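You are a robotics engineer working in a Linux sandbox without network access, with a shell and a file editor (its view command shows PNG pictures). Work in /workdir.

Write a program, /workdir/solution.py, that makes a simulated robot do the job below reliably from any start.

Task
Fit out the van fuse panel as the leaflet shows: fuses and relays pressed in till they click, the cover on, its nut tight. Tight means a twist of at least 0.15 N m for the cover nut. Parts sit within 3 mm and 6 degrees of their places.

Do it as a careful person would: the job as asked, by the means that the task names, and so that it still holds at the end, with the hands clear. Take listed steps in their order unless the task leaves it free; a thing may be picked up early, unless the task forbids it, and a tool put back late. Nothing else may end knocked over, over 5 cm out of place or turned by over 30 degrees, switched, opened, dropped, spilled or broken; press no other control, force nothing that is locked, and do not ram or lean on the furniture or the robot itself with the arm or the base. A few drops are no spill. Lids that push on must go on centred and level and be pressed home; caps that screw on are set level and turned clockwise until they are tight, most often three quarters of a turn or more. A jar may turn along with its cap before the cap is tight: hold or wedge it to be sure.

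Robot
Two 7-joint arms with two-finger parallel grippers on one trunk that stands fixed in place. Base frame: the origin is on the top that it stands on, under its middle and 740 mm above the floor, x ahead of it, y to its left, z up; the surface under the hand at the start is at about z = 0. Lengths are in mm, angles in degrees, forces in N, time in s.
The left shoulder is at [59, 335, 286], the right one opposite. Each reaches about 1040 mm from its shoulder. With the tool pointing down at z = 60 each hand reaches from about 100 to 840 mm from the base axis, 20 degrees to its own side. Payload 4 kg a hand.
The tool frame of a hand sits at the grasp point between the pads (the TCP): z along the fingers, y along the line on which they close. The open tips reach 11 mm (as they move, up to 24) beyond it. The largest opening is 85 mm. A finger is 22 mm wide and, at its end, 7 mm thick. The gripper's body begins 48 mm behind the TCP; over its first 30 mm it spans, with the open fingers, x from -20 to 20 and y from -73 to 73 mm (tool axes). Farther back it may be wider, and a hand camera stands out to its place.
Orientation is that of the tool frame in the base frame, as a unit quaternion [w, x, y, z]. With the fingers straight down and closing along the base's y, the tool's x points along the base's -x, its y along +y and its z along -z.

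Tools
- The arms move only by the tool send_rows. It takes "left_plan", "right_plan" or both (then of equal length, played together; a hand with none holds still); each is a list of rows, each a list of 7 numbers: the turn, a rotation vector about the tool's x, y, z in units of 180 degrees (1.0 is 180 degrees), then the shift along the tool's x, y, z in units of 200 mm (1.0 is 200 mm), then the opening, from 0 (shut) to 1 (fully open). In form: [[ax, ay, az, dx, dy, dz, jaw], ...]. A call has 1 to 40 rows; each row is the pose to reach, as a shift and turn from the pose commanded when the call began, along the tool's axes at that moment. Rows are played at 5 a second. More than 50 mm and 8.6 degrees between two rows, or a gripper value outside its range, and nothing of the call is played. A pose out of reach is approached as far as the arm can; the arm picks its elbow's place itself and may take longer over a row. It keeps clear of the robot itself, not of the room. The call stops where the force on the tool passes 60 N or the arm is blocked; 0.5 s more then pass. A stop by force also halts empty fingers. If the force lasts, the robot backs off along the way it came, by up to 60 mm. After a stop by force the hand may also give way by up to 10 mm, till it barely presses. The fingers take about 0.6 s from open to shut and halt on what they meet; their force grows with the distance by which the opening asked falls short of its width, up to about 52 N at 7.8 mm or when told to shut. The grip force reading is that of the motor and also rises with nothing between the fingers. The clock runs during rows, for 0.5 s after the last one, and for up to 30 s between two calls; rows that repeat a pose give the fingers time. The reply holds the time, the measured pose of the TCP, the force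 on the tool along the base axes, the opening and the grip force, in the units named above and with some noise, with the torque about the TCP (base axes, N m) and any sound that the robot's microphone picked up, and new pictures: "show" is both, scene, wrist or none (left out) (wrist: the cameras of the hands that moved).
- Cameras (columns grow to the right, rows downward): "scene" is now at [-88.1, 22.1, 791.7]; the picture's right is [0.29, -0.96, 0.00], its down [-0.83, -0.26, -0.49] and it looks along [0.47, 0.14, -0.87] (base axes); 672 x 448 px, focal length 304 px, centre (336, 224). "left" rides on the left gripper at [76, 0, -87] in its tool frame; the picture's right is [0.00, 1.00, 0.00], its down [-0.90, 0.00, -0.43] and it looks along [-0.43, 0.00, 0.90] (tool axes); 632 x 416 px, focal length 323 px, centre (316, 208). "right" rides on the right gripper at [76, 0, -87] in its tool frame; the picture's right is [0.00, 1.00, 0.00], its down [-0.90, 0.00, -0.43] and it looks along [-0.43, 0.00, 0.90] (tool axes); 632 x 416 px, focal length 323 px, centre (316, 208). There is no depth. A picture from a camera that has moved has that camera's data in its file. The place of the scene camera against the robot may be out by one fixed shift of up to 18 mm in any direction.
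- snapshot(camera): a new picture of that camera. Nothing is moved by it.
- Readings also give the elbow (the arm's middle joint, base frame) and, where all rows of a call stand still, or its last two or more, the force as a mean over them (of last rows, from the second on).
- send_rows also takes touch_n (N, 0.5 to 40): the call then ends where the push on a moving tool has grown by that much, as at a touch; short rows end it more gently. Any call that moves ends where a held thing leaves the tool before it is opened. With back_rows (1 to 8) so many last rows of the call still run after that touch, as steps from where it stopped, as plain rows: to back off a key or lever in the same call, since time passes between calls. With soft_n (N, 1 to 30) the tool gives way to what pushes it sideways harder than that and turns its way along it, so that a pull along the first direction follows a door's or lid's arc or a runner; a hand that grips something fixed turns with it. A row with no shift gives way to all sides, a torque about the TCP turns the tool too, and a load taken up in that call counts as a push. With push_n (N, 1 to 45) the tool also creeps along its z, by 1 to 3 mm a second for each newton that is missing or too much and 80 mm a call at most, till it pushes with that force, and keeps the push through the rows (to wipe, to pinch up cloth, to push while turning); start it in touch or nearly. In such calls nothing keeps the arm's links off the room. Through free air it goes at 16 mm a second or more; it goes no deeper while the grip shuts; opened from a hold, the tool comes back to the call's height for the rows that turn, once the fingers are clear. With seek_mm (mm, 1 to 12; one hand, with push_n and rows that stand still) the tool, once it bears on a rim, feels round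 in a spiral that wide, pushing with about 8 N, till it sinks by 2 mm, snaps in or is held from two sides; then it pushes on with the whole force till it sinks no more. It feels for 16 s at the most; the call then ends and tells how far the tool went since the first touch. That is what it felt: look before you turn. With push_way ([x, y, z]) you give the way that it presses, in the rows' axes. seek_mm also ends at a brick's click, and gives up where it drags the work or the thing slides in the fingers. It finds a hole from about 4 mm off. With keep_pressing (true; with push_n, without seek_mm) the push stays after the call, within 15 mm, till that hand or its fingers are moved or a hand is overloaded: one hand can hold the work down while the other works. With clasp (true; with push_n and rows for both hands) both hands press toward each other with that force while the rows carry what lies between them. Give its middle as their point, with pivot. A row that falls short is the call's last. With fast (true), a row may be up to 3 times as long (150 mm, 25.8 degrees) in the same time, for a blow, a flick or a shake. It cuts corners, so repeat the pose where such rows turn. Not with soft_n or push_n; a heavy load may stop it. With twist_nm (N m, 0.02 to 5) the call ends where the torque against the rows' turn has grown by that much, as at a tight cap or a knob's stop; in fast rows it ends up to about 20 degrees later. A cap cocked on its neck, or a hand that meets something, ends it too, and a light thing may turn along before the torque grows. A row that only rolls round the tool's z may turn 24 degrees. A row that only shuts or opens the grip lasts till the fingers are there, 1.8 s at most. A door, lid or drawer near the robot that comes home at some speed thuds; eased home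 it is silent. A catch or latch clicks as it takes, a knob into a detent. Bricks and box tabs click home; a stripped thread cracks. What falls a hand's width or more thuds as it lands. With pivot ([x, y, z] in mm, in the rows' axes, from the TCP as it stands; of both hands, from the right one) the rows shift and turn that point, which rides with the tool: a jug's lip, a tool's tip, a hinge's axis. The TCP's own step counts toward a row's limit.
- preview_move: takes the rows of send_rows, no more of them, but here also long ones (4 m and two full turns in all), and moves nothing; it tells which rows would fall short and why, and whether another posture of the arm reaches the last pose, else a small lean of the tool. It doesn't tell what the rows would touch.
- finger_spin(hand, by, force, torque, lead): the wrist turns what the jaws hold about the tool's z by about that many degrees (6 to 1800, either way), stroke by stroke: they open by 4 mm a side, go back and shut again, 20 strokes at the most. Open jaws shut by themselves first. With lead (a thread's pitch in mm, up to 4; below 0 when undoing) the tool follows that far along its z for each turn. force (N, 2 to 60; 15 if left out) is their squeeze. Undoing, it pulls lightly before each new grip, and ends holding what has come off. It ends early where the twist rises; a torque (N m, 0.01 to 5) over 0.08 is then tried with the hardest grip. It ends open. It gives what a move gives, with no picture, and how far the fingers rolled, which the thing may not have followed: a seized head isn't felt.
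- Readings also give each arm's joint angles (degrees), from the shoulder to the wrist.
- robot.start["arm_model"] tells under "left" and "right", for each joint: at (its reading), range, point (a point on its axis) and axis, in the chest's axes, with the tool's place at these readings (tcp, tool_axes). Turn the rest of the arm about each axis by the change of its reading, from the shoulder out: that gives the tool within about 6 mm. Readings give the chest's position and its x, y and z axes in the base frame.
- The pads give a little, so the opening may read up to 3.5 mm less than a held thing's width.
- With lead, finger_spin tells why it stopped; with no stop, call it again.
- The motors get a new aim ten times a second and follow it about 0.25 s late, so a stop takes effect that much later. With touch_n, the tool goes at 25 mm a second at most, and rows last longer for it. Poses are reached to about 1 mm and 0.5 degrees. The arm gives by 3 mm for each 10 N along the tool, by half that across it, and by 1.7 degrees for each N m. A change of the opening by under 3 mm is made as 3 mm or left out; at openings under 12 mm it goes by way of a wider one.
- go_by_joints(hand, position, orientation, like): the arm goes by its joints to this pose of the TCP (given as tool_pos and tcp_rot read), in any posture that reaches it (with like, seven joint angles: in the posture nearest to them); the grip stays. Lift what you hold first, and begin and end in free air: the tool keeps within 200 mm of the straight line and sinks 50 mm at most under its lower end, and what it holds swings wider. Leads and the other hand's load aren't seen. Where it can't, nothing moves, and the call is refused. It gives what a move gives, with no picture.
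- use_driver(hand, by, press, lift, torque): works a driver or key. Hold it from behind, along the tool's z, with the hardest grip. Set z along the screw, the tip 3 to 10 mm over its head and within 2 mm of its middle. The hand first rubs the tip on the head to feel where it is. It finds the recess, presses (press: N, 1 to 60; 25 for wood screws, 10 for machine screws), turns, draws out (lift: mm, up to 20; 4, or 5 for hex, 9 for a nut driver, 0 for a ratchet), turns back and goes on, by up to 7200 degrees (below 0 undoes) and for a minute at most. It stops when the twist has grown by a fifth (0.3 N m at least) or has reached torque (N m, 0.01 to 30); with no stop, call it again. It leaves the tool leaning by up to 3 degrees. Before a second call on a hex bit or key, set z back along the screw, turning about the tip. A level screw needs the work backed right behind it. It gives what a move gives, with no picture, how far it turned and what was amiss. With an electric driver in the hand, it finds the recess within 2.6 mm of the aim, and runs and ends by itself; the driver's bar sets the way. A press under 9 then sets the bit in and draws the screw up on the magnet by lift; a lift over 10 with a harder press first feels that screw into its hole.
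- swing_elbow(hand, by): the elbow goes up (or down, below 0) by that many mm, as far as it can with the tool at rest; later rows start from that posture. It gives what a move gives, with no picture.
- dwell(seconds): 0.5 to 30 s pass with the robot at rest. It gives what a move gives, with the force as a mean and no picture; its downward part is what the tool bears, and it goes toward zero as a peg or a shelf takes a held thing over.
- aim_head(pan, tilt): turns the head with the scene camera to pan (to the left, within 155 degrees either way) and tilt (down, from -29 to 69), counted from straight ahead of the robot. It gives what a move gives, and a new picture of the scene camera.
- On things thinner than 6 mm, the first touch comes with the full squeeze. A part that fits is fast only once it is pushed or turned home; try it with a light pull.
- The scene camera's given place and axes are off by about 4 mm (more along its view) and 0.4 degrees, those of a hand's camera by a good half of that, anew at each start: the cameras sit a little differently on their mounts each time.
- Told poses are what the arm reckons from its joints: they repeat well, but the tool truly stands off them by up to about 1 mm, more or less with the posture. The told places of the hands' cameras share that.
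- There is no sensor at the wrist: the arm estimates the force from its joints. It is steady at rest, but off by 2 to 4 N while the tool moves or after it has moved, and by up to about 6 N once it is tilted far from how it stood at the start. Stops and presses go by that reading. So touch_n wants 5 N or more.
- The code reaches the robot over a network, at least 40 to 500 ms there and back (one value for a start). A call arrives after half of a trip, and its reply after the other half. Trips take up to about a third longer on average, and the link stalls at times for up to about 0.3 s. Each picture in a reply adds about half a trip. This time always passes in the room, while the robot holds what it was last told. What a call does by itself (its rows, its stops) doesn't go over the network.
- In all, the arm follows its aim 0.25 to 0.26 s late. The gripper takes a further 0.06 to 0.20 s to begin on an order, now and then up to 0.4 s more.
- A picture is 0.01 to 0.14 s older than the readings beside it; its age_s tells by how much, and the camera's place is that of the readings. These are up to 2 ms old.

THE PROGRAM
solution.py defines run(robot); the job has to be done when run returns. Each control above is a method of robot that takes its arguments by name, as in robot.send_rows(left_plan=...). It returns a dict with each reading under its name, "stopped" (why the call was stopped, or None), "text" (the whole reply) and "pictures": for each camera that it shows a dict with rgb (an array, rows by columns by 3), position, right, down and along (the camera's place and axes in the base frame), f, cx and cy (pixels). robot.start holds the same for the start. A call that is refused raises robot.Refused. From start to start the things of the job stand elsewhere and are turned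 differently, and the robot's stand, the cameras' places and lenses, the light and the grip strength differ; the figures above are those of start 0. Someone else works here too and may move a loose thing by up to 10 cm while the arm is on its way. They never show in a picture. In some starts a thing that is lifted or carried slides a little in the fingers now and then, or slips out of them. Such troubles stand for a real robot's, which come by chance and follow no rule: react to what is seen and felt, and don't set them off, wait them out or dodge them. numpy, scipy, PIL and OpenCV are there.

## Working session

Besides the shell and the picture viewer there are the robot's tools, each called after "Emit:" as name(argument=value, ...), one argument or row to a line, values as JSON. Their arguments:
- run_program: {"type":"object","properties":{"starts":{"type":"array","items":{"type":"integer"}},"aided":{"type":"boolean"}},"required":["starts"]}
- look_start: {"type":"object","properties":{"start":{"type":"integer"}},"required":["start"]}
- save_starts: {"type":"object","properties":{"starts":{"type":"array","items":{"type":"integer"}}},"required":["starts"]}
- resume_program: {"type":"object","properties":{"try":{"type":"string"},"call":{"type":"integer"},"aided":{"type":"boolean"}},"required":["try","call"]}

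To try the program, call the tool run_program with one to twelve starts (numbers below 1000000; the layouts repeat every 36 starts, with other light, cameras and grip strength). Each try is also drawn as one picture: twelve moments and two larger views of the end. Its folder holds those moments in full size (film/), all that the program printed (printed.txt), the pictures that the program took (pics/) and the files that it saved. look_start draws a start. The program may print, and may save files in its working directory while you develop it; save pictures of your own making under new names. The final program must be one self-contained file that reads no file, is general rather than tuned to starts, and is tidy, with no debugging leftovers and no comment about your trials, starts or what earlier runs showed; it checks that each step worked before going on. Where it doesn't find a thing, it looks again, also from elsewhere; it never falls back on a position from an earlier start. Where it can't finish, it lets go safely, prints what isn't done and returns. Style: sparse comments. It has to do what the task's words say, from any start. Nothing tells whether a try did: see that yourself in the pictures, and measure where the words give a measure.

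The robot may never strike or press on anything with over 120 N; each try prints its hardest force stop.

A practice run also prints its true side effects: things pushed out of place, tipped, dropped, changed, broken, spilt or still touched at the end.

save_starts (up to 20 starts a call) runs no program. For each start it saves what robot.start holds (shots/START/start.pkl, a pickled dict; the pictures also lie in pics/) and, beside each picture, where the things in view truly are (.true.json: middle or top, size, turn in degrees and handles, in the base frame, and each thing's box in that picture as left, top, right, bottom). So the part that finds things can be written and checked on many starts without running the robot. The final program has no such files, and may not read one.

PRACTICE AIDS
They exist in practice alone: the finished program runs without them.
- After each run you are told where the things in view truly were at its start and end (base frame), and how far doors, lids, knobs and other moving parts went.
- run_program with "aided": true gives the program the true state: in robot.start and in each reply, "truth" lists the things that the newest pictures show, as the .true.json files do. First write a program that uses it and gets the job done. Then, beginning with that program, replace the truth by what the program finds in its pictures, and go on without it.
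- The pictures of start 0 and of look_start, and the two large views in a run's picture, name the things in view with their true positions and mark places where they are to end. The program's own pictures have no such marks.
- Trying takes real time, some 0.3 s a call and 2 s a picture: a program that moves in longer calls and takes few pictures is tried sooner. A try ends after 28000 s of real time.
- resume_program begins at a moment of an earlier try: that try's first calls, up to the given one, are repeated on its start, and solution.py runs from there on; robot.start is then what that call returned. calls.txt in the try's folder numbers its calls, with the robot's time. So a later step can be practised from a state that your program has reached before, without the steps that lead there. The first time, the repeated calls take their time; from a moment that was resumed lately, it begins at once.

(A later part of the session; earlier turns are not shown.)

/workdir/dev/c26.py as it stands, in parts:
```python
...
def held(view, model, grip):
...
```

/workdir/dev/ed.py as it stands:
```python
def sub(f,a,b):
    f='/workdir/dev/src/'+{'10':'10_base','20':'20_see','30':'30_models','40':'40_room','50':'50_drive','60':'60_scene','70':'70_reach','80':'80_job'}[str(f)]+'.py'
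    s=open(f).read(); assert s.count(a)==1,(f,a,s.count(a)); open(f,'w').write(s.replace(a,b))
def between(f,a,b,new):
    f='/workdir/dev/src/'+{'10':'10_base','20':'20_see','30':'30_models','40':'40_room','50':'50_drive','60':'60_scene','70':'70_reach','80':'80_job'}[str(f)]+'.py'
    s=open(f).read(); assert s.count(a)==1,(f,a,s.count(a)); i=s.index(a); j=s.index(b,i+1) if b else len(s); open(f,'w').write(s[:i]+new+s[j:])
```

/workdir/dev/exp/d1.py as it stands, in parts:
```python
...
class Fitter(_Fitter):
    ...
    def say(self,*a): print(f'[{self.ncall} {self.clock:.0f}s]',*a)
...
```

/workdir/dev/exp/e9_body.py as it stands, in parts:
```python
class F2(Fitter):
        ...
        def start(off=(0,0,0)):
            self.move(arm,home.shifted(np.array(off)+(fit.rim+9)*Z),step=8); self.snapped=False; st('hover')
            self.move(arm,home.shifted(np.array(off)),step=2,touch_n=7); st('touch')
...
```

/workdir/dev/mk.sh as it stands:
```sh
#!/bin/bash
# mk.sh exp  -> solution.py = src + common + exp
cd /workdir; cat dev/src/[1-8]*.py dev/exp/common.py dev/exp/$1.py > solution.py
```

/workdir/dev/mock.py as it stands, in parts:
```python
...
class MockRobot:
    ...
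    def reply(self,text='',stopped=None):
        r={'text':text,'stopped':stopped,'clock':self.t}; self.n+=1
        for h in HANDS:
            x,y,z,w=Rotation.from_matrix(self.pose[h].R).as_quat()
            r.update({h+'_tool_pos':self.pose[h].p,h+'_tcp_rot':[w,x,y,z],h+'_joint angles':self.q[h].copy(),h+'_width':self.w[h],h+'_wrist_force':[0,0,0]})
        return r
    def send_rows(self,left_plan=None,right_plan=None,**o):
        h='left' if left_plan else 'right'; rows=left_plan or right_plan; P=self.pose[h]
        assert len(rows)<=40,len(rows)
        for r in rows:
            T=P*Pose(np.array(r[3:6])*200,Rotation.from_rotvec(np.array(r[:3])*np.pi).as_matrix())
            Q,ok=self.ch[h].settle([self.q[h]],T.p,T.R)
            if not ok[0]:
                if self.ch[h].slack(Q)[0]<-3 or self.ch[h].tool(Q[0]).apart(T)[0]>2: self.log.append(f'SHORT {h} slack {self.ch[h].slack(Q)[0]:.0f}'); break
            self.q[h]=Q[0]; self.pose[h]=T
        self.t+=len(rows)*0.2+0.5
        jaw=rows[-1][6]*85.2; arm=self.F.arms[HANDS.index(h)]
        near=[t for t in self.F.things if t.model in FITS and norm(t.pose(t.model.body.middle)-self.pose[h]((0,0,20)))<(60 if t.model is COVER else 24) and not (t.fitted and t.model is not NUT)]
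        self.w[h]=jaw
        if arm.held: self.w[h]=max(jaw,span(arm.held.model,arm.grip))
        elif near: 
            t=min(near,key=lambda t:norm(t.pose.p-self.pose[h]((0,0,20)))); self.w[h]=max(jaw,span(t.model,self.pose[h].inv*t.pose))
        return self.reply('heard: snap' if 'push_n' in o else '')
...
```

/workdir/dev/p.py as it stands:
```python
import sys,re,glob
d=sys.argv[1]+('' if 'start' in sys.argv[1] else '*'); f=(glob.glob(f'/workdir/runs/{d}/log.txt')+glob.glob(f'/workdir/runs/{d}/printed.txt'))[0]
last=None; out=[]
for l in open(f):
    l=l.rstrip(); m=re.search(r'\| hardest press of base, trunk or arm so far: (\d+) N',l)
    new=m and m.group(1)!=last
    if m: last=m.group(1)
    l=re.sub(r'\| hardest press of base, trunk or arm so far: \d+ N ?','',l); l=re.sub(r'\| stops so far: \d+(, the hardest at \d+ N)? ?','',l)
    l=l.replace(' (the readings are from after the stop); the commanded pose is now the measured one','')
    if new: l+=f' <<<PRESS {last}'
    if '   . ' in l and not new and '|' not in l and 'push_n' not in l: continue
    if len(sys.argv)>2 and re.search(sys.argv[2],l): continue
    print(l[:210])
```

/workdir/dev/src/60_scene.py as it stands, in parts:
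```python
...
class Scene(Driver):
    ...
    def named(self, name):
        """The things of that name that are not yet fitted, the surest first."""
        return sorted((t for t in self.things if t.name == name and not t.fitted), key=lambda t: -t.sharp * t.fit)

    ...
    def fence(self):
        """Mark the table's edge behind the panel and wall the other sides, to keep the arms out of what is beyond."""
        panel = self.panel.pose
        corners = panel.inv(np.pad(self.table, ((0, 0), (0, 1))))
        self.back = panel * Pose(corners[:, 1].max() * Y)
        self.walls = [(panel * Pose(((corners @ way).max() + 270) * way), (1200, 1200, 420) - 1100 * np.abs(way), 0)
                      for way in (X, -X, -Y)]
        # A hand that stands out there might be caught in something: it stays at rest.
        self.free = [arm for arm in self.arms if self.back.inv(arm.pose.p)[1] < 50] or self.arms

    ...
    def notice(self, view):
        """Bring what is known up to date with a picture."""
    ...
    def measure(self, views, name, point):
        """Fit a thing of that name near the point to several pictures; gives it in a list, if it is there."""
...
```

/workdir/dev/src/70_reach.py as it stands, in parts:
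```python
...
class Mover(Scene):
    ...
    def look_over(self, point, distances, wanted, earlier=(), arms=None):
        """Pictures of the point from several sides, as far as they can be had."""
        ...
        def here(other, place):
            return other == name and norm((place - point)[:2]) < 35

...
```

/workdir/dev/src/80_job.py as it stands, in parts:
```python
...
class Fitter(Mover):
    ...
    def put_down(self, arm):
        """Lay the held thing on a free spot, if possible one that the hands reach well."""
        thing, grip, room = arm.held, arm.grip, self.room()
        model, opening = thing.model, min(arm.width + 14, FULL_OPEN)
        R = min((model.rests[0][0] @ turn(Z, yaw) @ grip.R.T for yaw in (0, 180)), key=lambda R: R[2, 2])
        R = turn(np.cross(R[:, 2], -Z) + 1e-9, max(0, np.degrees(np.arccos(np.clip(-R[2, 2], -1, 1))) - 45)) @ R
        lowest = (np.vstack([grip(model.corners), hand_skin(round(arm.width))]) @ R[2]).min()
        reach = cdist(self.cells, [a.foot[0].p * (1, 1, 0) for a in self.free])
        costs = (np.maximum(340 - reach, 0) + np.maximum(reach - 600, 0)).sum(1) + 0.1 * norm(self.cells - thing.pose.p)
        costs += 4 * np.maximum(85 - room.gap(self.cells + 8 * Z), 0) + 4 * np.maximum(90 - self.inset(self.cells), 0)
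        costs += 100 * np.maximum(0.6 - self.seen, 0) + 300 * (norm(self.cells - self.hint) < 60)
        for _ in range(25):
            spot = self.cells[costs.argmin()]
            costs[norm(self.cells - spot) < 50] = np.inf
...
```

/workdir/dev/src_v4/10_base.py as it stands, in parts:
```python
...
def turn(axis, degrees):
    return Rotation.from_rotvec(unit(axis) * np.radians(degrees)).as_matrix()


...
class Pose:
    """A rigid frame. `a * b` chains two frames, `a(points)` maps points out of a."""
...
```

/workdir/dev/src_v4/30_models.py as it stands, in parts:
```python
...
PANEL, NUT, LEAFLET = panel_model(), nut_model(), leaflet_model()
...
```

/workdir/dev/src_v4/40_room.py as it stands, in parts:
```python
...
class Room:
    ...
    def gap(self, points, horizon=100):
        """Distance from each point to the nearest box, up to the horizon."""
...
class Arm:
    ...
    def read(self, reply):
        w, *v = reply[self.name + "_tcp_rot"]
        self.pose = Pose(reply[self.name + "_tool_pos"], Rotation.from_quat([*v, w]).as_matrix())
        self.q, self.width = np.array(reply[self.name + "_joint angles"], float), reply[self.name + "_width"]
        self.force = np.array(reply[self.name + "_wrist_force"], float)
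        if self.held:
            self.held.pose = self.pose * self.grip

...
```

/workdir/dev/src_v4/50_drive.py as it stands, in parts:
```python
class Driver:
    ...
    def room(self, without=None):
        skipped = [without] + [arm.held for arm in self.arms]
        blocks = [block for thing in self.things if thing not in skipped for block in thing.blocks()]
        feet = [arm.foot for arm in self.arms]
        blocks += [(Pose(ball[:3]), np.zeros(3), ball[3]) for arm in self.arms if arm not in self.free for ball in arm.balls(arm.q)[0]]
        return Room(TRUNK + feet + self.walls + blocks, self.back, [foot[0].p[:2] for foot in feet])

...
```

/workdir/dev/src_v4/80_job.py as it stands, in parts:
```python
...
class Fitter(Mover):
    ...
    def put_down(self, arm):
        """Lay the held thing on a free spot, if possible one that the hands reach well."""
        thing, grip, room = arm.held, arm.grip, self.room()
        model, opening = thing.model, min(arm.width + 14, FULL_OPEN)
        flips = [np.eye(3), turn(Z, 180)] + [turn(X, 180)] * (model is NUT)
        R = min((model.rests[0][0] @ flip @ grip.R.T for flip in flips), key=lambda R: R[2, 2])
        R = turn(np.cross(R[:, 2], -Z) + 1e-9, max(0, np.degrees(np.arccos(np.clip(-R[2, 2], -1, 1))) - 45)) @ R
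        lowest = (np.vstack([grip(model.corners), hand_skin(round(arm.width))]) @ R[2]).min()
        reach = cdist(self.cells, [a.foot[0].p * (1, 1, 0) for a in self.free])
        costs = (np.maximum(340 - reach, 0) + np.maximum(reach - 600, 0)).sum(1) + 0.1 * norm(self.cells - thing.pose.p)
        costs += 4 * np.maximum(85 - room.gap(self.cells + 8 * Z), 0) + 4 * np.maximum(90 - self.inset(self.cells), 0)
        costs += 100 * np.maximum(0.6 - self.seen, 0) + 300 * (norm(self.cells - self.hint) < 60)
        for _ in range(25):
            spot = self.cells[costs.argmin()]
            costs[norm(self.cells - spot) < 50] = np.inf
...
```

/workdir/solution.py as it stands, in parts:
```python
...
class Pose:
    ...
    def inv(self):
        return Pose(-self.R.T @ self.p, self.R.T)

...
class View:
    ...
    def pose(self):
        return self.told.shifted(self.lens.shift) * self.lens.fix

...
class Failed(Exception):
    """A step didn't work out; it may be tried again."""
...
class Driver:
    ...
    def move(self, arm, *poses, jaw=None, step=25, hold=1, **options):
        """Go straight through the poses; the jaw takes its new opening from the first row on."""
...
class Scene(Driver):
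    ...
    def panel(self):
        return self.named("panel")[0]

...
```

```bash
cd /workdir/dev; cat > exp/d3_body.py <<'EOF'
_Fitter2=Fitter
INJECT=('fuse','relay','nut')
class Fitter(_Fitter2):
    due=None
    def fit(self,name,slot):
        self.dice=getattr(self,'dice',None) or np.random.default_rng(int(abs(self.robot.start['pictures']['scene']['rgb'].astype(int).sum())))
        self.armed=any(k in name for k in INJECT) and (name,slot) not in getattr(self,'had',[]); self.had=getattr(self,'had',[])+[(name,slot)]
        self.due=None; super().fit(name,slot)
    def grasp(self,plan,thing):
        super().grasp(plan,thing)
        if self.armed: self.armed=False; self.due=self.dice.choice(['swing','insert_swing','hover','low'],p=[.3,.35,.25,.1]); self.phase='swing'
    def insert(self,stroke,t):
        self.phase='insert_swing'
        if self.due=='swing': self.due='insert_swing'
        super().insert(stroke,t)
    def drop(self,arm):
        self.say('DROP',self.due,arm.held.name,arm.held.pose.p,'panel frame',self.panel.pose.inv(arm.held.pose.p)); self.due=None
        jaw=arm.jaw; self.move(arm,jaw=arm.width+8,hold=2); self.move(arm,jaw=jaw,hold=3)
        raise Failed('something fell')
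    def swing(self,arm,q,target=None):
        if arm.held and self.due==self.phase and self.due and target is not None:
            super().swing(arm,arm.q+(q-arm.q)*self.dice.uniform(0.15,0.98)); self.drop(arm)
        return super().swing(arm,q,target)
    def gauge(self,arm):
        if self.due in('hover','insert_swing') and self.phase=='insert_swing': self.drop(arm)
        return super().gauge(arm)
    def enter(self,arm,*a):
        if self.due: self.drop(arm)
        return super().enter(arm,*a)
EOF
cat > mkx.sh <<'EOF'
#!/bin/bash
# mkx.sh body... -> debug build with these bodies
cd /workdir/dev/exp; (cat d1_nomain.py; for b in "$@"; do cat ${b}_body.py; done; sed -n '/^_run=run/,$p' d1.py) > x.py; ../mk.sh x; python3 -m py_compile /workdir/solution.py
EOF
chmod +x mkx.sh; ./mkx.sh d3; export OMP_NUM_THREADS=1 OPENBLAS_NUM_THREADS=1; timeout 500 python3 mock.py '[0,5]'
```

```text
0 cpu 91s sim 1186s calls 626 pics 68 exposed 0 deep (0,) p p | yel L29/t0/w14 m150 p iR29/t0 p | gre L21/t0/w14 m150 iR27/t0 | yel L32/t15/w14 m150 p iR22/t0 p | ora L22/t0/w14 m150 p iR18/t0 p | red L21/t0/w14 m150 p iR22/t0 p | blu L21/t0/w14 m150 iR21/t0 | rel p R26/t0/w14 m150 iL17/t0 | rel R45/t0/w14 m150 iL69/t0 | cov L0/t0/w14 iL43/t0 | nut L0/t0/w14 iL34/t0 <the nut didn't go home; trying again> m150 iR24/t0 p <the nut didn't go home; trying again> m150 p iL38/t0 <the nut didn't go home; trying again> m150 iR26/t0 p <the nut didn't go home; trying again> m150 p iL43/t0 <the nut didn't go home; trying again> m150 iR26/t0 <the nut didn't go home; trying again> m150 iL42/t0 <the nut didn't go home; trying again> m150 iR28/t0 <the nut didn't go home; trying again> m150 iL43/t0 <the nut didn't go home; trying again> m150 iR29/t0 <the nut didn't go home; trying again> m150 p iL49/t0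 <the nut didn't go home; trying again> m150 iR30/t0 <the nut didn't go home; trying again> m150 iL46/t0 <the nut didn't go home; trying again> m150 iR30/t0 <the nut didn't go home; trying again> m150 iL51/t0 <the nut didn't go home; trying again> m150 iR31/t0 <the nut didn't go home; trying again> m150 iL51/t0 <the nut didn't go home; trying again> m150 iR35/t0 <the nut didn't go home; trying again> m150 p iL51/t0 <the nut didn't go home; trying again> m150 iR36/t0 <the nut didn't go home; trying again> STUCK(the nut couldn't be fitted) EXC Traceback (most recent call last):
  File "/workdir/dev/mock.py", line 98, in <module>
    F.secure(); F.retire(
5 cpu 110s sim 1089s calls 780 pics 40 exposed 437 deep (-494, 'r', 8, array([357., 771., 406.]), 439) p p | yel R43/t15/w14 m150 iL14/t0 | gre L46/t15/w14 m150 iR38/t0 p | yel L39/t15/w14 m150 p iR13/t0 p | ora L24/t0/w14 m150 p iR11/t0 | red R29/t0/w14 m150 p iL29/t0 | blu R22/t0/w14 m150 iL25/t0 | rel L21/t0/w14 m150 p iR9/t0 p | rel R52/t15/w14 m150 iL31/t0 | cov p L0/t0/w14 iL10/t0 | nut L0/t0/w14 iL19/t0 <the nut didn't go home; trying again> m150 iR25/t0 <the nut didn't go home; trying again> m150 p <no way for the right arm; trying again> m150 p iL14/t0 <the nut didn't go home; trying again> m150 iR25/t0 <the nut didn't go home; trying again> m150 p <no way for the right arm; trying again> m150 p iL17/t0 <the nut didn't go home; trying again> m150 iR33/t0 <the nut didn't go home; trying again> m150 p <no way for the right arm; trying again> m150 p <no way for the right arm; trying again> PUT <there is no room to put the nut down; trying again> PUT <there is no room to put the nut down; trying again> PUT <there is no room to put the nut down; trying again> PUT <there is no room to put the nut down; trying again> PUT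 <there is no room to put the nut down; trying again> PUT <there is no room to put the nut down; trying again> PUT <there is no room to put the nut down; trying again> PUT <there is no room to put the nut down; trying again> PUT <there is no room to put the nut down; trying again> PUT <there is no room to put the nut down; trying again> PUT <there is no room to put the nut down; trying again> PUT <there is no room to put the nut down; trying again> PUT <there
```

```bash
cd /workdir/dev; cat > e.py <<'EOF'
from ed import *
sub(80,'''        R = min((model.rests[0][0] @ turn(Z, yaw) @ grip.R.T for yaw in (0, 180)), key=lambda R: R[2, 2])
''','''        flips = [np.eye(3), turn(Z, 180)] + [turn(X, 180)] * (model is NUT)
        R = min((model.rests[0][0] @ flip @ grip.R.T for flip in flips), key=lambda R: R[2, 2])
''')
sub(60,'''        self.walls = [(panel * Pose(((corners @ way).max() + 270) * way), (1200, 1200, 420) - 1100 * np.abs(way), 0)
                      for way in (X, -X, -Y)]
''','''        self.walls = [(panel * Pose(((corners @ way).max() + 100 + spare) * way), (1200, 1200, high) - 1100 * np.abs(way), 0)
                      for way, spare, high in ((X, 170, 420), (-X, 170, 420), (-Y, 170, 420), (Y, 130, 900))]
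''')
sub(60,'''"""Mark the table's edge behind the panel and wall the other sides, to keep the arms out of what is beyond."""''','''"""Mark the table's edge behind the panel and wall the table in, to keep the arms out of what is beyond."""''')
s=open('mock.py').read()
s=s.replace("        assert len(rows)<=40,len(rows)\n","        assert len(rows)<=40,len(rows)\n        if o.get('touch_n')==6:\n            self.flips=getattr(self,'flips',0)+1\n            if self.flips>int(os.environ.get('FLIP',0)): return self.reply()\n")
open('mock.py','w').write(s)
EOF
python3 e.py; ./mkx.sh d3; export OMP_NUM_THREADS=1 OPENBLAS_NUM_THREADS=1; (FLIP=1 timeout 3000 python3 mock.py '[s for s in range(0,18)]' > /tmp/m1.txt 2>&1 &) ; FLIP=1 timeout 570 python3 mock.py '[s for s in range(18,36) if s!=32]' > /tmp/m2.txt; cat /tmp/m1.txt /tmp/m2.txt | sed -E 's/\) p.* \| nut/) | nut/; s/\) \|.* \| nut/) | nut/' | cut -c1-260
```

```text
0 cpu 42s sim 537s calls 298 pics 33 exposed 0 deep (0,) | nut L0/t0/w14 iL34/t0 <the nut didn't go home; trying again> m150 iR24/t0 p sweep150 p p
1 cpu 34s sim 518s calls 288 pics 30 exposed 4 deep (-2, 'r', 19, array([126., 319., 400.]), 0) | nut p R44/t30/w14 iR23/t30 <the nut didn't go home; trying again> m150 iL23/t0 sweep150 p p
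2 cpu 42s sim 532s calls 298 pics 33 exposed 0 deep (0,) | nut L0/t0/w14 iL30/t0 <the nut didn't go home; trying again> m150 iR24/t0 sweep150 p p p
3 cpu 34s sim 466s calls 252 pics 27 exposed 0 deep (0,) | nut L21/t30/w14 iL7/t30 <the nut didn't go home; trying again> m150 iR16/t0 sweep150 p p
4 cpu 47s sim 604s calls 327 pics 33 exposed 0 deep (0,) | nut L0/t0/w14 iL46/t0 <the nut didn't go home; trying again> m150 iR24/t0 sweep150 p p p
5 cpu 33s sim 536s calls 304 pics 33 exposed 12 deep (-54, 'r', 8, array([ 93., 362., 679.]), 0) | nut L0/t0/w14 iL19/t0 <the nut didn't go home; trying again> m150 iR25/t0 sweep150 p p p
6 cpu 30s sim 474s calls 266 pics 33 exposed 0 deep (0,) | nut L0/t0/w14 iL10/t0 <the nut didn't go home; trying again> m150 iR60/t0 sweep150 p p p
7 cpu 30s sim 472s calls 263 pics 33 exposed 1 deep (-9, 'r', 8, array([ 70., 306., 663.]), 7) | nut p R0/t0/w14 iR11/t0 <the nut didn't go home; trying again> m260 iL15/t0 p sweep150 p p
8 cpu 36s sim 522s calls 289 pics 33 exposed 0 deep (0,) | nut L0/t0/w14 iL8/t0 <the nut didn't go home; trying again> m150 iR62/t0 sweep150 p p p
9 cpu 45s sim 542s calls 304 pics 33 exposed 11 deep (-49, 'r', 14, array([151., 328., 492.]), 85) | nut R0/t0/w14 iR4/t0 <the nut didn't go home; trying again> m260 iL39/t0 sweep150 p p p
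10 cpu 32s sim 481s calls 268 pics 33 exposed 0 deep (0,) | nut L0/t0/w14 iL12/t0 p <the nut didn't go home; trying again> m150 iR45/t0 sweep150 p p p
11 cpu 31s sim 470s calls 257 pics 30 exposed 0 deep (0,) | nut p L0/t0/w14 iL11/t0 <the nut didn't go home; trying again> m150 iR29/t15 sweep150 p p p
12 cpu 45s sim 548s calls 313 pics 33 exposed 18 deep (-34, 'r', 14, array([151., 328., 492.]), 129) | nut L0/t0/w14 iL35/t0 <the nut didn't go home; trying again> m150 iR24/t0 sweep150 p p p
13 cpu 42s sim 538s calls 296 pics 33 exposed 4 deep (-8, 'r', 8, array([402., 291., 658.]), 89) | nut L0/t0/w14 iL35/t0 <the nut didn't go home; trying again> m150 iR24/t0 p sweep150 p p
14 cpu 47s sim 681s calls 425 pics 33 exposed 115 deep (-248, 'r', 14, array([364., 541., 184.]), 344) | nut L0/t0/w14 iL38/t0 p <the nut didn't go home; trying again> m150 iR21/t0 p sweep150 p p
18 cpu 29s sim 497s calls 272 pics 33 exposed 0 deep (0,) | nut R26/t30/w14 iR20/t30 <the nut didn't go home; trying again> m150 iL19/t0 sweep150 p p
19 cpu 28s sim 448s calls 252 pics 30 exposed 0 deep (0,) | nut L0/t0/w14 iL16/t0 <the nut didn't go home; trying again> m150 iR63/t0 sweep150 p p p
20 cpu 25s sim 416s calls 230 pics 30 exposed 0 deep (0,) | nut L10/t15/w14 iL16/t15 p <the nut didn't go home; trying again> m150 iR60/t0 sweep150 p p p
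21 cpu 55s sim 560s calls 301 pics 33 exposed 0 deep (0,) | nut L0/t0/w14 iL31/t0 p <the nut didn't go home; trying again> m150 iR24/t0 p sweep150 p p
22 cpu 45s sim 687s calls 418 pics 34 exposed 104 deep (-88, 'l', 19, array([-205.,  404.,  381.]), 0) | nut L10/t15/w14 iL14/t15 p <the nut didn't go home; trying again> m150 iR30/t30 sweep150 p p p
23 cpu 30s sim 491s calls 277 pics 33 exposed 0 deep (0,) | nut R2/t0/w14 iR54/t0 <the nut didn't go home; trying again> m150 iL21/t0 sweep150 p p p
24 cpu 51s sim 508s calls 272 pics 30 exposed 16 deep (-33, 'r', 8, array([423., 323., 671.]), 4) | nut L10/t15/w14 iL48/t15 <the nut didn't go home; trying again> m150 iR26/t0 p sweep150 p p p
25 cpu 40s sim 484s calls 267 pics 30 exposed 0 deep (0,) | nut L0/t0/w14 iL34/t0 <the nut didn't go home; trying again> m150 iR24/t0 p sweep150 p p
26 cpu 31s sim 513s calls 282 pics 33 exposed 0 deep (0,) | nut L0/t0/w14 iL14/t0 <the nut didn't go home; trying again> m150 iR46/t15 sweep150 p p p
27 cpu 42s sim 571s calls 363 pics 30 exposed 101 deep (-126, 'r', 14, array([228., 406., 492.]), 214) | nut L0/t0/w14 iL28/t0 <the nut didn't go home; trying again> m150 iR24/t0 sweep150 p p p
28 cpu 40s sim 578s calls 321 pics 33 exposed 7 deep (-9, 'l', 19, array([-242.,  307.,  477.]), 0) | nut L0/t0/w14 iL16/t0 <the nut didn't go home; trying again> m150 iR53/t15 sweep150 p p p
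29 cpu 34s sim 542s calls 303 pics 35 exposed 0 deep (0,) | nut L10/t15/w14 iL17/t15 <the nut didn't go home; trying again> m150 p iR23/t0 sweep150 p p
30 cpu 25s sim 450s calls 255 pics 30 exposed 9 deep (-25, 'l', 19, array([-218.,  332.,  396.]), 0) | nut R0/t0/w14 iR41/t0 <the nut didn't go home; trying again> m150 iL23/t0 sweep150 p p
31 cpu 28s sim 507s calls 284 pics 33 exposed 9 deep (-25, 'l', 19, array([-171.,  332.,  390.]), 0) | nut L28/t30/w14 iL5/t30 <the nut didn't go home; trying again> m150 iR25/t15 sweep150 p p p
33 cpu 44s sim 556s calls 311 pics 33 exposed 18 deep (-53, 'r', 14, array([311., 346., 377.]), 95) | nut L0/t0/w14 iL40/t0 <the nut didn't go home; trying again> m150 iR24/t0 sweep150 p p p
```

Emit:
run_program(
  starts=[5,31,3],
  aided=true,
)

```text
start 5: the program crashed; ended at 502 s after 201 calls; force stops 0; side effects: none; picture: runs/033_start5/film.png
truly, at the start (base frame, mm): fuse cover middle [298.0, -140.0, 18.0], turned 15.0 degrees; yellow fuse middle [832.0, 162.0, 5.0], turned 116.0 degrees; green fuse middle [761.0, -40.0, 5.0], turned -18.0 degrees; yellow fuse middle [567.0, 195.0, 5.0], turned -165.0 degrees; orange fuse middle [390.0, 286.0, 5.0], turned 162.0 degrees; red fuse middle [256.0, 198.0, 5.0], turned -33.0 degrees; blue fuse middle [547.0, -34.0, 5.0], turned -20.0 degrees; plug-in relay middle [76.0, -115.0, 14.0], turned 96.0 degrees; plug-in relay middle [2.0, 235.0, 14.0], turned 96.0 degrees; cover nut middle [613.0, -75.0, 7.0], turned 89.0 degrees; leaflet middle [412.0, -344.0, 133.0], turned 180.0 degrees; brown fuse middle [650.0, 90.0, 20.0], turned -180.0 degrees; fuse holder middle [650.0, 90.0, 8.0], turned -180.0 degrees
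truly, at the end (base frame, mm): fuse cover middle [298.0, -141.0, 18.0], turned 14.0 degrees; yellow fuse middle [326.0, 41.0, 39.0], turned -127.0 degrees; green fuse middle [348.0, 55.0, 34.0], turned 0.0 degrees; yellow fuse middle [372.0, 55.0, 34.0], turned 180.0 degrees; orange fuse middle [390.0, 286.0, 5.0], turned 162.0 degrees; red fuse middle [256.0, 198.0, 5.0], turned -33.0 degrees; blue fuse middle [547.0, -34.0, 5.0], turned -20.0 degrees; plug-in relay middle [76.0, -115.0, 14.0], turned 96.0 degrees; plug-in relay middle [2.0, 235.0, 14.0], turned 96.0 degrees; cover nut middle [613.0, -75.0, 7.0], turned 89.0 degrees; relay holder middle [40.0, 90.0, 8.0], turned -180.0 degrees; fuse holder middle [650.0, 90.0, 8.0], turned 180.0 degrees; leaflet middle [412.0, -344.0, 133.0], turned 180.0 degrees
  return _methods._mean(a, axis=axis, dtype=dtype,
  ret = ret.dtype.type(ret / rcount)
4 retries; [201 500s] look_at [324.15  55.55   0.  ]
Traceback (most recent call last):
  File "solution.py", line 2128, in run
    try: _run(robot)
         ~~~~^^^^^^^
  File "solution.py", line 1981, in run
    fitter.fit(*step)
    ~~~~~~~~~~^^^^^^^
  File "solution.py", line 2104, in fit
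    self.due=None; super().fit(name,slot)
                   ~~~~~~~~~~~^^^^^^^^^^^
  File "solution.py", line 2053, in fit
    self.say('=== FIT',name,slot); super().fit(name,slot)
                                   ~~~~~~~~~~~^^^^^^^^^^^
  File "solution.py", line 1886, in fit
    self.lose(arm)
    ~~~~~~~~~^^^^^
  File "solution.py", line 2077, in lose
    def lose(self,arm): self.say('LOSE',arm.name,arm.held.pose.p,'panel frame',self.panel.pose.inv(arm.held.pose.p)); super().lose(arm)
                                                                                                                      ~~~~~~~~~~~~^^^^^
  File "solution.py", line 1874, in lose
    self.find(thing.name, self.hint, number)
    ~~~~~~~~~^^^^^^^^^^^^^^^^^^^^^^^^^^^^^^^
  File "solution.py", line 1502, in find
    self.study(name, min(guesses, key=lambda point: norm(point - near)))
    ~~~~~~~~~~^^^^^^^^^^^^^^^^^^^^^^^^^^^^^^^^^^^^^^^^^^^^^^^^^^^^^^^^^^
  File "solution.py", line 2065, in study
    self.say('STUDY',name,point); super().study(name,point)
                                  ~~~~~~~~~~~~~^^^^^^^^^^^^
  File "solution.py", line 1489, in study
    found = self.measure(views, name, point)
  File "solution.py", line 1310, in measure
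    thing = find_lying(views, name, point)
  File "solution.py", line 1098, in find_lying
    best = votes.argmax()
           ^^^^^^^^^^^^
AttributeError: 'int' object has no attribute 'argmax'

start 31: the program crashed; ended at 145 s after 60 calls; force stops 0; side effects: none; picture: runs/033_start31/film.png
truly, at the start (base frame, mm): fuse cover middle [378.0, -443.0, 18.0], turned -89.0 degrees; yellow fuse middle [292.0, -34.0, 5.0], turned 92.0 degrees; green fuse middle [52.0, 180.0, 5.0], turned -130.0 degrees; yellow fuse middle [150.0, 265.0, 5.0], turned -153.0 degrees; orange fuse middle [60.0, 145.0, 5.0], turned -57.0 degrees; red fuse middle [365.0, 168.0, 5.0], turned 111.0 degrees; blue fuse middle [296.0, 123.0, 5.0], turned 14.0 degrees; plug-in relay middle [28.0, -570.0, 14.0], turned -8.0 degrees; plug-in relay middle [285.0, -448.0, 14.0], turned 51.0 degrees; cover nut middle [121.0, -261.0, 7.0], turned -86.0 degrees; leaflet middle [649.0, -185.0, 133.0], turned -91.0 degrees; relay holder middle [210.0, -510.0, 8.0], turned -90.0 degrees
truly, at the end (base frame, mm): fuse cover middle [378.0, -443.0, 18.0], turned -89.0 degrees; yellow fuse middle [200.0, -182.0, 23.0], turned 19.0 degrees; green fuse middle [52.0, 180.0, 5.0], turned -130.0 degrees; yellow fuse middle [150.0, 265.0, 5.0], turned -153.0 degrees; orange fuse middle [60.0, 145.0, 5.0], turned -57.0 degrees; red fuse middle [365.0, 168.0, 5.0], turned 111.0 degrees; blue fuse middle [296.0, 123.0, 5.0], turned 14.0 degrees; plug-in relay middle [28.0, -570.0, 14.0], turned -8.0 degrees; plug-in relay middle [285.0, -448.0, 14.0], turned 51.0 degrees; cover nut middle [121.0, -261.0, 7.0], turned -86.0 degrees; brown fuse middle [210.0, 100.0, 20.0],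 turned -90.0 degrees; fuse holder middle [210.0, 100.0, 8.0], turned -90.0 degrees; relay holder middle [210.0, -510.0, 8.0], turned -90.0 degrees; leaflet middle [649.0, -185.0, 133.0], turned -91.0 degrees
  return _methods._mean(a, axis=axis, dtype=dtype,
  ret = ret.dtype.type(ret / rcount)
1 retries; [60 144s] look_at [ 246.08 -154.07    0.  ]
Traceback (most recent call last):
  File "solution.py", line 2128, in run
    try: _run(robot)
         ~~~~^^^^^^^
  File "solution.py", line 1981, in run
    fitter.fit(*step)
    ~~~~~~~~~~^^^^^^^
  File "solution.py", line 2104, in fit
    self.due=None; super().fit(name,slot)
                   ~~~~~~~~~~~^^^^^^^^^^^
  File "solution.py", line 2053, in fit
    self.say('=== FIT',name,slot); super().fit(name,slot)
                                   ~~~~~~~~~~~^^^^^^^^^^^
  File "solution.py", line 1886, in fit
    self.lose(arm)
    ~~~~~~~~~^^^^^
  File "solution.py", line 2077, in lose
    def lose(self,arm): self.say('LOSE',arm.name,arm.held.pose.p,'panel frame',self.panel.pose.inv(arm.held.pose.p)); super().lose(arm)
                                                                                                                      ~~~~~~~~~~~~^^^^^
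  File "solution.py", line 1874, in lose
    self.find(thing.name, self.hint, number)
    ~~~~~~~~~^^^^^^^^^^^^^^^^^^^^^^^^^^^^^^^
  File "solution.py", line 1502, in find
    self.study(name, min(guesses, key=lambda point: norm(point - near)))
    ~~~~~~~~~~^^^^^^^^^^^^^^^^^^^^^^^^^^^^^^^^^^^^^^^^^^^^^^^^^^^^^^^^^^
  File "solution.py", line 2065, in study
    self.say('STUDY',name,point); super().study(name,point)
                                  ~~~~~~~~~~~~~^^^^^^^^^^^^
  File "solution.py", line 1489, in study
    found = self.measure(views, name, point)
  File "solution.py", line 1310, in measure
    thing = find_lying(views, name, point)
  File "solution.py", line 1098, in find_lying
    best = votes.argmax()
           ^^^^^^^^^^^^
AttributeError: 'int' object has no attribute 'argmax'

start 3: the program crashed; ended at 276 s after 110 calls; force stops 0; side effects: none; picture: runs/033_start3/film.png
truly, at the start (base frame, mm): fuse cover middle [336.0, -214.0, 18.0], turned 110.0 degrees; green fuse middle [293.0, 184.0, 5.0], turned -173.0 degrees; yellow fuse middle [69.0, -61.0, 5.0], turned 3.0 degrees; orange fuse middle [407.0, 178.0, 5.0], turned 135.0 degrees; red fuse middle [326.0, 27.0, 5.0], turned 119.0 degrees; blue fuse middle [392.0, 24.0, 5.0], turned -134.0 degrees; plug-in relay middle [221.0, -321.0, 14.0], turned -167.0 degrees; cover nut middle [227.0, 182.0, 7.0], turned -46.0 degrees; leaflet middle [581.0, -92.0, 133.0], turned -97.0 degrees; brown fuse middle [160.0, 300.0, 20.0], turned -90.0 degrees; relay holder middle [160.0, -310.0, 8.0], turned -90.0 degrees; fuse holder middle [160.0, 300.0, 8.0], turned -90.0 degrees
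truly, at the end (base frame, mm): fuse cover middle [336.0, -214.0, 18.0], turned 110.0 degrees; green fuse middle [195.0, -22.0, 39.0], turned 40.0 degrees; yellow fuse middle [195.0, 22.0, 34.0], turned -90.0 degrees; orange fuse middle [407.0, 178.0, 5.0], turned 135.0 degrees; red fuse middle [326.0, 27.0, 5.0], turned 119.0 degrees; blue fuse middle [392.0, 24.0, 5.0], turned -134.0 degrees; plug-in relay middle [144.0, -396.0, 14.0], turned 36.0 degrees; plug-in relay middle [221.0, -321.0, 14.0], turned -167.0 degrees; cover nut middle [227.0, 182.0, 7.0], turned -46.0 degrees; brown fuse middle [160.0, 300.0, 20.0], turned -90.0 degrees; fuse holder middle [160.0, 300.0, 8.0], turned -90.0 degrees; relay holder middle [160.0, -310.0, 8.0], turned -90.0 degrees; leaflet middle [581.0, -92.0, 133.0], turned -97.0 degrees
  return _methods._mean(a, axis=axis, dtype=dtype,
  ret = ret.dtype.type(ret / rcount)
2 retries; [110 275s] look_at [195.34  -2.44   0.  ]
Traceback (most recent call last):
  File "solution.py", line 2128, in run
    try: _run(robot)
         ~~~~^^^^^^^
  File "solution.py", line 1981, in run
    fitter.fit(*step)
    ~~~~~~~~~~^^^^^^^
  File "solution.py", line 2104, in fit
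    self.due=None; super().fit(name,slot)
                   ~~~~~~~~~~~^^^^^^^^^^^
  File "solution.py", line 2053, in fit
    self.say('=== FIT',name,slot); super().fit(name,slot)
                                   ~~~~~~~~~~~^^^^^^^^^^^
  File "solution.py", line 1886, in fit
    self.lose(arm)
    ~~~~~~~~~^^^^^
  File "solution.py", line 2077, in lose
    def lose(self,arm): self.say('LOSE',arm.name,arm.held.pose.p,'panel frame',self.panel.pose.inv(arm.held.pose.p)); super().lose(arm)
                                                                                                                      ~~~~~~~~~~~~^^^^^
  File "solution.py", line 1874, in lose
    self.find(thing.name, self.hint, number)
    ~~~~~~~~~^^^^^^^^^^^^^^^^^^^^^^^^^^^^^^^
  File "solution.py", line 1502, in find
    self.study(name, min(guesses, key=lambda point: norm(point - near)))
    ~~~~~~~~~~^^^^^^^^^^^^^^^^^^^^^^^^^^^^^^^^^^^^^^^^^^^^^^^^^^^^^^^^^^
  File "solution.py", line 2065, in study
    self.say('STUDY',name,point); super().study(name,point)
                                  ~~~~~~~~~~~~~^^^^^^^^^^^^
  File "solution.py", line 1489, in study
    found = self.measure(views, name, point)
  File "solution.py", line 1310, in measure
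    thing = find_lying(views, name, point)
  File "solution.py", line 1098, in find_lying
    best = votes.argmax()
           ^^^^^^^^^^^^
AttributeError: 'int' object has no attribute 'argmax'
```

```bash
cd /workdir/dev; cat > e.py <<'EOF'
from ed import *
between(70,'''        distance = 300 if name == "cover" else 190''','''        for thing in found:
            thing.studied''','''        column = point * (1, 1, 0) + np.arange(6, 71, 2)[:, None] * Z
        gaps, distance = self.room().gap(column), 300 if name == "cover" else 190
        top = column[np.flatnonzero(np.r_[True, gaps[:-1] < 0])[-1]]
        views = self.look_over(top, [distance], [top])
        for view in views:
            self.notice(view)
        found = [thing for thing in self.named(name) if here(name, thing.pose.p)]
        doubtful = found or gaps[0] < 15 or any(here(*guess) for guess in self.guesses)
        if views and doubtful and not any(thing.sure for thing in found):
            views = self.look_over(top, [distance] * 2, [top], views)
            self.things = [thing for thing in self.things if thing not in found]
            found = self.measure(views, name, top)
''')
EOF
python3 e.py; ./mkx.sh d3; for s in 5 3; do python3 p.py 033_start$s 'park|panel_in|width|look_at|fix|send_rows|    (panel|leaflet|fuse h|relay h|cover|nut|red|blue|orange|relay)' | awk '/FIT/{f=1} f' | cut -c1-170; done
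```

```text
[32 76s] === FIT yellow fuse -72
[34 92s] grasp yellow fuse left cost 21 tilt 0 open 48 sharp 1.59 fit 0.86 up [1. 0. 0.] [573.45 197.47   4.45] d [0.32 0.83 0.  ] yaw 0.1
[38 103s] hand_over left
[47 128s] insert right
[50 138s]    . go_by_joints right {} p [410.3   7.9 157.8] F [-0.2 -1.7 -0.3] w 0.0 | heard: thud | stopped (right hand): the held thing left the tool; the commanded pose
something fell from the right hand; trying again
[51 140s] LOSE right [406.56  16.53 135.07] panel frame [-106.39   39.08  134.69]
[56 149s] grasp yellow fuse right cost 43 tilt 0 open 48 sharp 1.59 fit 0.91 up [1. 0. 0.] [409.4  -37.8    4.45] d [0.47 1.02 0.  ] yaw 0.7
[60 160s] hand_over right
[61 162s] DROP insert_swing yellow fuse [364.75  -8.55 100.82] panel frame [-64.43  63.98 100.49]
something fell; trying again
[64 169s] LOSE right [365.1   -8.66 100.51] panel frame [-64.78  64.09 100.18]
[69 178s] STUDY yellow fuse [353.72 -64.65   4.45]
[78 202s]        yellow fuse [353.   -65.19   4.45] up [ 1. -0. -0.] sharp 1.71 fit 0.78 studied True d [ 1.66 13.13  0.  ] yaw 178.9
[78 202s]        yellow fuse [834.15 157.53   4.45] up [1. 0. 0.] sharp 0.24 fit 0.60 studied False d [-0.63  1.23  0.  ] yaw -6.8
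[80 209s] grasp yellow fuse left cost 30 tilt 0 open 43 sharp 1.71 fit 0.78 up [ 1. -0. -0.] [353.   -65.19   4.45] d [ 1.66 13.13  0.  ] yaw 178.9
[84 220s] hand_over left
[87 227s] gauge left w 28.9 | true shift [-2.72  0.    2.61] down [-0.87 -0.    0.5 ]
[95 246s] insert right
[101 259s] gauge right w 9.0 | true shift [ 0.31 -0.8   3.36] down [ 0. -0.  1.]
[110 280s]    done
[110 280s] === FIT green fuse -48
[113 290s] grasp green fuse left cost 41 tilt 15 open 43 sharp 1.57 fit 0.91 up [1. 0. 0.] [755.37 -38.67   4.45] d [ 0.41 -0.63  0.  ] yaw 0.3
[117 301s] hand_over left
[118 304s] DROP swing green fuse [578.89  73.37  80.71] panel frame [-278.97  -16.84   80.2 ]
something fell; trying again
[121 310s] LOSE left [579.09  73.57  80.01] panel frame [-279.17  -17.03   79.5 ]
[124 312s] STUDY green fuse [592.42  66.45   4.45]
[132 345s]        green fuse [584.3   68.96  20.43] up [-0.99 -0.02 -0.14] sharp 1.86 fit 0.61 studied True d [-5.59 -7.39 15.98] yaw 89.1
[134 355s] grasp green fuse left cost 44 tilt 1 open 43 sharp 1.86 fit 0.61 up [-1.  -0.  -0.1] [584.3   68.96  20.43] d [-5.59 -7.39 15.98] yaw 89.1
[138 366s] hand_over left
[142 374s] gauge left SLID [-0.65  0.   -0.46] [-0. 10.  0.] w 28.9 | true shift [-0.58  0.55  2.4 ] down [-0.93 -0.    0.38]
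[151 392s] insert right
[165 424s]    done
[165 424s] === FIT yellow fuse -24
[168 430s] grasp yellow fuse left cost 44 tilt 15 open 48 sharp 1.57 fit 0.98 up [1. 0. 0.] [836.12 155.06   4.45] d [ 1.34 -1.23  0.  ] yaw -0.5
[173 443s] LOSE left [817.56 146.3   80.65] panel frame [-518.01  -88.56   79.94]
[178 449s] grasp yellow fuse left cost 36 tilt 15 open 48 sharp 1.56 fit 0.91 up [1. 0. 0.] [818.53 138.72   4.45] d [ 1.36 -1.31  0.  ] yaw -2.9
[182 460s] hand_over left
[191 482s] insert right
[195 492s] DROP hover yellow fuse [324.25  54.75 121.27] panel frame [-24.26   0.46 120.91]
something fell; trying again
[198 498s] LOSE right [324.15  55.55 121.27] panel frame [-24.17  -0.34 120.9 ]
[201 500s] STUDY yellow fuse [324.15  55.55   0.  ]
[24 67s] === FIT yellow fuse -72
[30 102s] STUDY yellow fuse [ 62.95 -61.16   4.45]
[32 105s]        yellow fuse [ 62.4  -60.7    4.45] up [1. 0. 0.] sharp 1.75 fit 0.83 studied True d [-0.26  0.63  0.  ] yaw 0.4
[32 105s]        yellow fuse [-146.81   13.93    4.45] up [1. 0. 0.] sharp 0.64 fit 0.17 studied False d [-209.47   75.26    0.  ] yaw 162.4
[32 105s]        yellow fuse [-141.29   96.45    4.45] up [1. 0. 0.] sharp 0.10 fit 0.60 studied False d [-203.95  157.78    0.  ] yaw -175.2
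[35 110s] grasp yellow fuse left cost 53 tilt 30 open 48 sharp 1.75 fit 0.83 up [1. 0. 0.] [ 62.4  -60.7    4.45] d [-0.26  0.63  0.  ] yaw 0.4
[39 120s] hand_over left
[40 126s] DROP swing yellow fuse [ 199.33 -120.25  130.37] panel frame [ 70.16   4.41 130.53]
something fell; trying again
[43 131s] LOSE left [ 200.28 -120.35  130.16] panel frame [ 70.26   5.37 130.32]
[48 140s] STUDY yellow fuse [287.47 -30.37   4.45]
[50 144s]        yellow fuse [287.85 -30.3    4.45] up [1. 0. 0.] sharp 1.76 fit 0.95 studied True d [-0.4  -0.58  0.  ] yaw -0.1
[50 144s]        yellow fuse [-146.81   13.93    4.45] up [1. 0. 0.] sharp 0.64 fit 0.17 studied False d [-435.06   43.65    0.  ] yaw 33.4
[50 144s]        yellow fuse [-141.29   96.45    4.45] up [1. 0. 0.] sharp 0.10 fit 0.60 studied False d [-429.54  126.17    0.  ] yaw 55.8
[52 147s] grasp yellow fuse left cost 48 tilt 0 open 43 sharp 1.76 fit 0.95 up [1. 0. 0.] [287.85 -30.3    4.45] d [-0.4  -0.58  0.  ] yaw -0.1
[56 158s] hand_over left
[64 173s] insert right
[80 206s]    done
[80 206s] === FIT green fuse -48
[82 210s] grasp green fuse right cost 28 tilt 0 open 48 sharp 1.61 fit 0.81 up [1. 0. 0.] [298.79 185.38   4.45] d [-0.51  0.61  0.  ] yaw 0.8
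[86 220s] hand_over right
[100 256s] insert left
[104 268s] DROP hover green fuse [195.34  -2.44 120.87] panel frame [-47.64   0.4  120.93]
something fell; trying again
[107 274s] LOSE left [195.34  -2.44 120.87] panel frame [-47.64   0.4  120.93]
[110 275s] STUDY green fuse [195.34  -2.44   0.  ]
```

Emit:
run_program(
  starts=[5,31,3],
  aided=true,
)

```text
start 5: the program ran to its end; ended at 1705 s after 631 calls; force stops 0; side effects: none; picture: runs/034_start5/film.png
truly, at the start (base frame, mm): fuse cover middle [298.0, -140.0, 18.0], turned 15.0 degrees; yellow fuse middle [832.0, 162.0, 5.0], turned 116.0 degrees; green fuse middle [761.0, -40.0, 5.0], turned -18.0 degrees; yellow fuse middle [567.0, 195.0, 5.0], turned -165.0 degrees; orange fuse middle [390.0, 286.0, 5.0], turned 162.0 degrees; red fuse middle [256.0, 198.0, 5.0], turned -33.0 degrees; blue fuse middle [547.0, -34.0, 5.0], turned -20.0 degrees; plug-in relay middle [76.0, -115.0, 14.0], turned 96.0 degrees; plug-in relay middle [2.0, 235.0, 14.0], turned 96.0 degrees; cover nut middle [613.0, -75.0, 7.0], turned 89.0 degrees; leaflet middle [412.0, -344.0, 133.0], turned 180.0 degrees; brown fuse middle [650.0, 90.0, 20.0], turned -180.0 degrees; fuse holder middle [650.0, 90.0, 8.0], turned -180.0 degrees
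truly, at the end (base frame, mm): fuse cover middle [300.0, 55.0, 44.0], turned 0.0 degrees; yellow fuse middle [324.0, 54.0, 34.0], turned 0.0 degrees; green fuse middle [348.0, 56.0, 34.0], turned -180.0 degrees; yellow fuse middle [372.0, 55.0, 34.0], turned -180.0 degrees; orange fuse middle [276.0, 55.0, 34.0], turned -180.0 degrees; red fuse middle [252.0, 55.0, 34.0], turned -180.0 degrees; blue fuse middle [228.0, 55.0, 34.0], turned 0.0 degrees; plug-in relay middle [412.0, 54.0, 37.0], turned 180.0 degrees; plug-in relay middle [188.0, 56.0, 37.0], turned -180.0 degrees; cover nut middle [300.0, 55.0, 69.0], turned 140.0 degrees; leaflet middle [412.0, -344.0, 133.0], turned 180.0 degrees; brown fuse middle [650.0, 90.0, 20.0], turned 180.0 degrees; fuse holder middle [650.0, 90.0, 8.0], turned 180.0 degrees; relay holder middle [40.0, 90.0, 8.0], turned -180.0 degrees
11 retries; The panel is fitted out.

start 31: the program ran to its end; ended at 1830 s after 662 calls; force stops 0; side effects: none; picture: runs/034_start31/film.png
truly, at the start (base frame, mm): fuse cover middle [378.0, -443.0, 18.0], turned -89.0 degrees; yellow fuse middle [292.0, -34.0, 5.0], turned 92.0 degrees; green fuse middle [52.0, 180.0, 5.0], turned -130.0 degrees; yellow fuse middle [150.0, 265.0, 5.0], turned -153.0 degrees; orange fuse middle [60.0, 145.0, 5.0], turned -57.0 degrees; red fuse middle [365.0, 168.0, 5.0], turned 111.0 degrees; blue fuse middle [296.0, 123.0, 5.0], turned 14.0 degrees; plug-in relay middle [28.0, -570.0, 14.0], turned -8.0 degrees; plug-in relay middle [285.0, -448.0, 14.0], turned 51.0 degrees; cover nut middle [121.0, -261.0, 7.0], turned -86.0 degrees; leaflet middle [649.0, -185.0, 133.0], turned -91.0 degrees; relay holder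 middle [210.0, -510.0, 8.0], turned -90.0 degrees
truly, at the end (base frame, mm): fuse cover middle [245.0, -251.0, 44.0], turned 90.0 degrees; yellow fuse middle [245.0, -178.0, 34.0], turned -90.0 degrees; green fuse middle [245.0, -202.0, 34.0], turned -90.0 degrees; yellow fuse middle [245.0, -226.0, 35.0], turned 90.0 degrees; orange fuse middle [245.0, -274.0, 34.0], turned 90.0 degrees; red fuse middle [245.0, -298.0, 34.0], turned 90.0 degrees; blue fuse middle [245.0, -322.0, 34.0], turned 90.0 degrees; plug-in relay middle [245.0, -363.0, 38.0], turned -90.0 degrees; plug-in relay middle [245.0, -138.0, 38.0], turned -90.0 degrees; cover nut middle [245.0, -250.0, 69.0], turned -72.0 degrees; relay holder middle [210.0, -510.0, 8.0], turned -90.0 degrees; brown fuse middle [210.0, 100.0, 20.0], turned -90.0 degrees; fuse holder middle [210.0, 100.0, 8.0], turned -90.0 degrees
11 retries; The panel is fitted out.

start 3: the program ran to its end; ended at 216 s after 52 calls; force stops 0; side effects: none; picture: runs/034_start3/film.png
truly, at the start (base frame, mm): fuse cover middle [336.0, -214.0, 18.0], turned 110.0 degrees; green fuse middle [293.0, 184.0, 5.0], turned -173.0 degrees; yellow fuse middle [69.0, -61.0, 5.0], turned 3.0 degrees; orange fuse middle [407.0, 178.0, 5.0], turned 135.0 degrees; red fuse middle [326.0, 27.0, 5.0], turned 119.0 degrees; blue fuse middle [392.0, 24.0, 5.0], turned -134.0 degrees; plug-in relay middle [221.0, -321.0, 14.0], turned -167.0 degrees; cover nut middle [227.0, 182.0, 7.0], turned -46.0 degrees; leaflet middle [581.0, -92.0, 133.0], turned -97.0 degrees; brown fuse middle [160.0, 300.0, 20.0], turned -90.0 degrees; relay holder middle [160.0, -310.0, 8.0], turned -90.0 degrees; fuse holder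 middle [160.0, 300.0, 8.0], turned -90.0 degrees
truly, at the end (base frame, mm): fuse cover middle [336.0, -214.0, 18.0], turned 110.0 degrees; green fuse middle [293.0, 184.0, 5.0], turned -173.0 degrees; yellow fuse middle [69.0, -61.0, 5.0], turned 3.0 degrees; orange fuse middle [407.0, 178.0, 5.0], turned 135.0 degrees; red fuse middle [326.0, 27.0, 5.0], turned 119.0 degrees; blue fuse middle [392.0, 24.0, 5.0], turned -134.0 degrees; plug-in relay middle [144.0, -396.0, 14.0], turned 36.0 degrees; plug-in relay middle [221.0, -321.0, 14.0], turned -167.0 degrees; cover nut middle [227.0, 182.0, 7.0], turned -46.0 degrees
40 retries; Not done: yellow fuse at -72 mm, green fuse at -48 mm, yellow fuse at -24 mm, orange fuse at 24 mm, red fuse at 48 mm, blue fuse at 72 mm, relay at -112 mm, relay at 112 mm, cover, nut, tightening the
```

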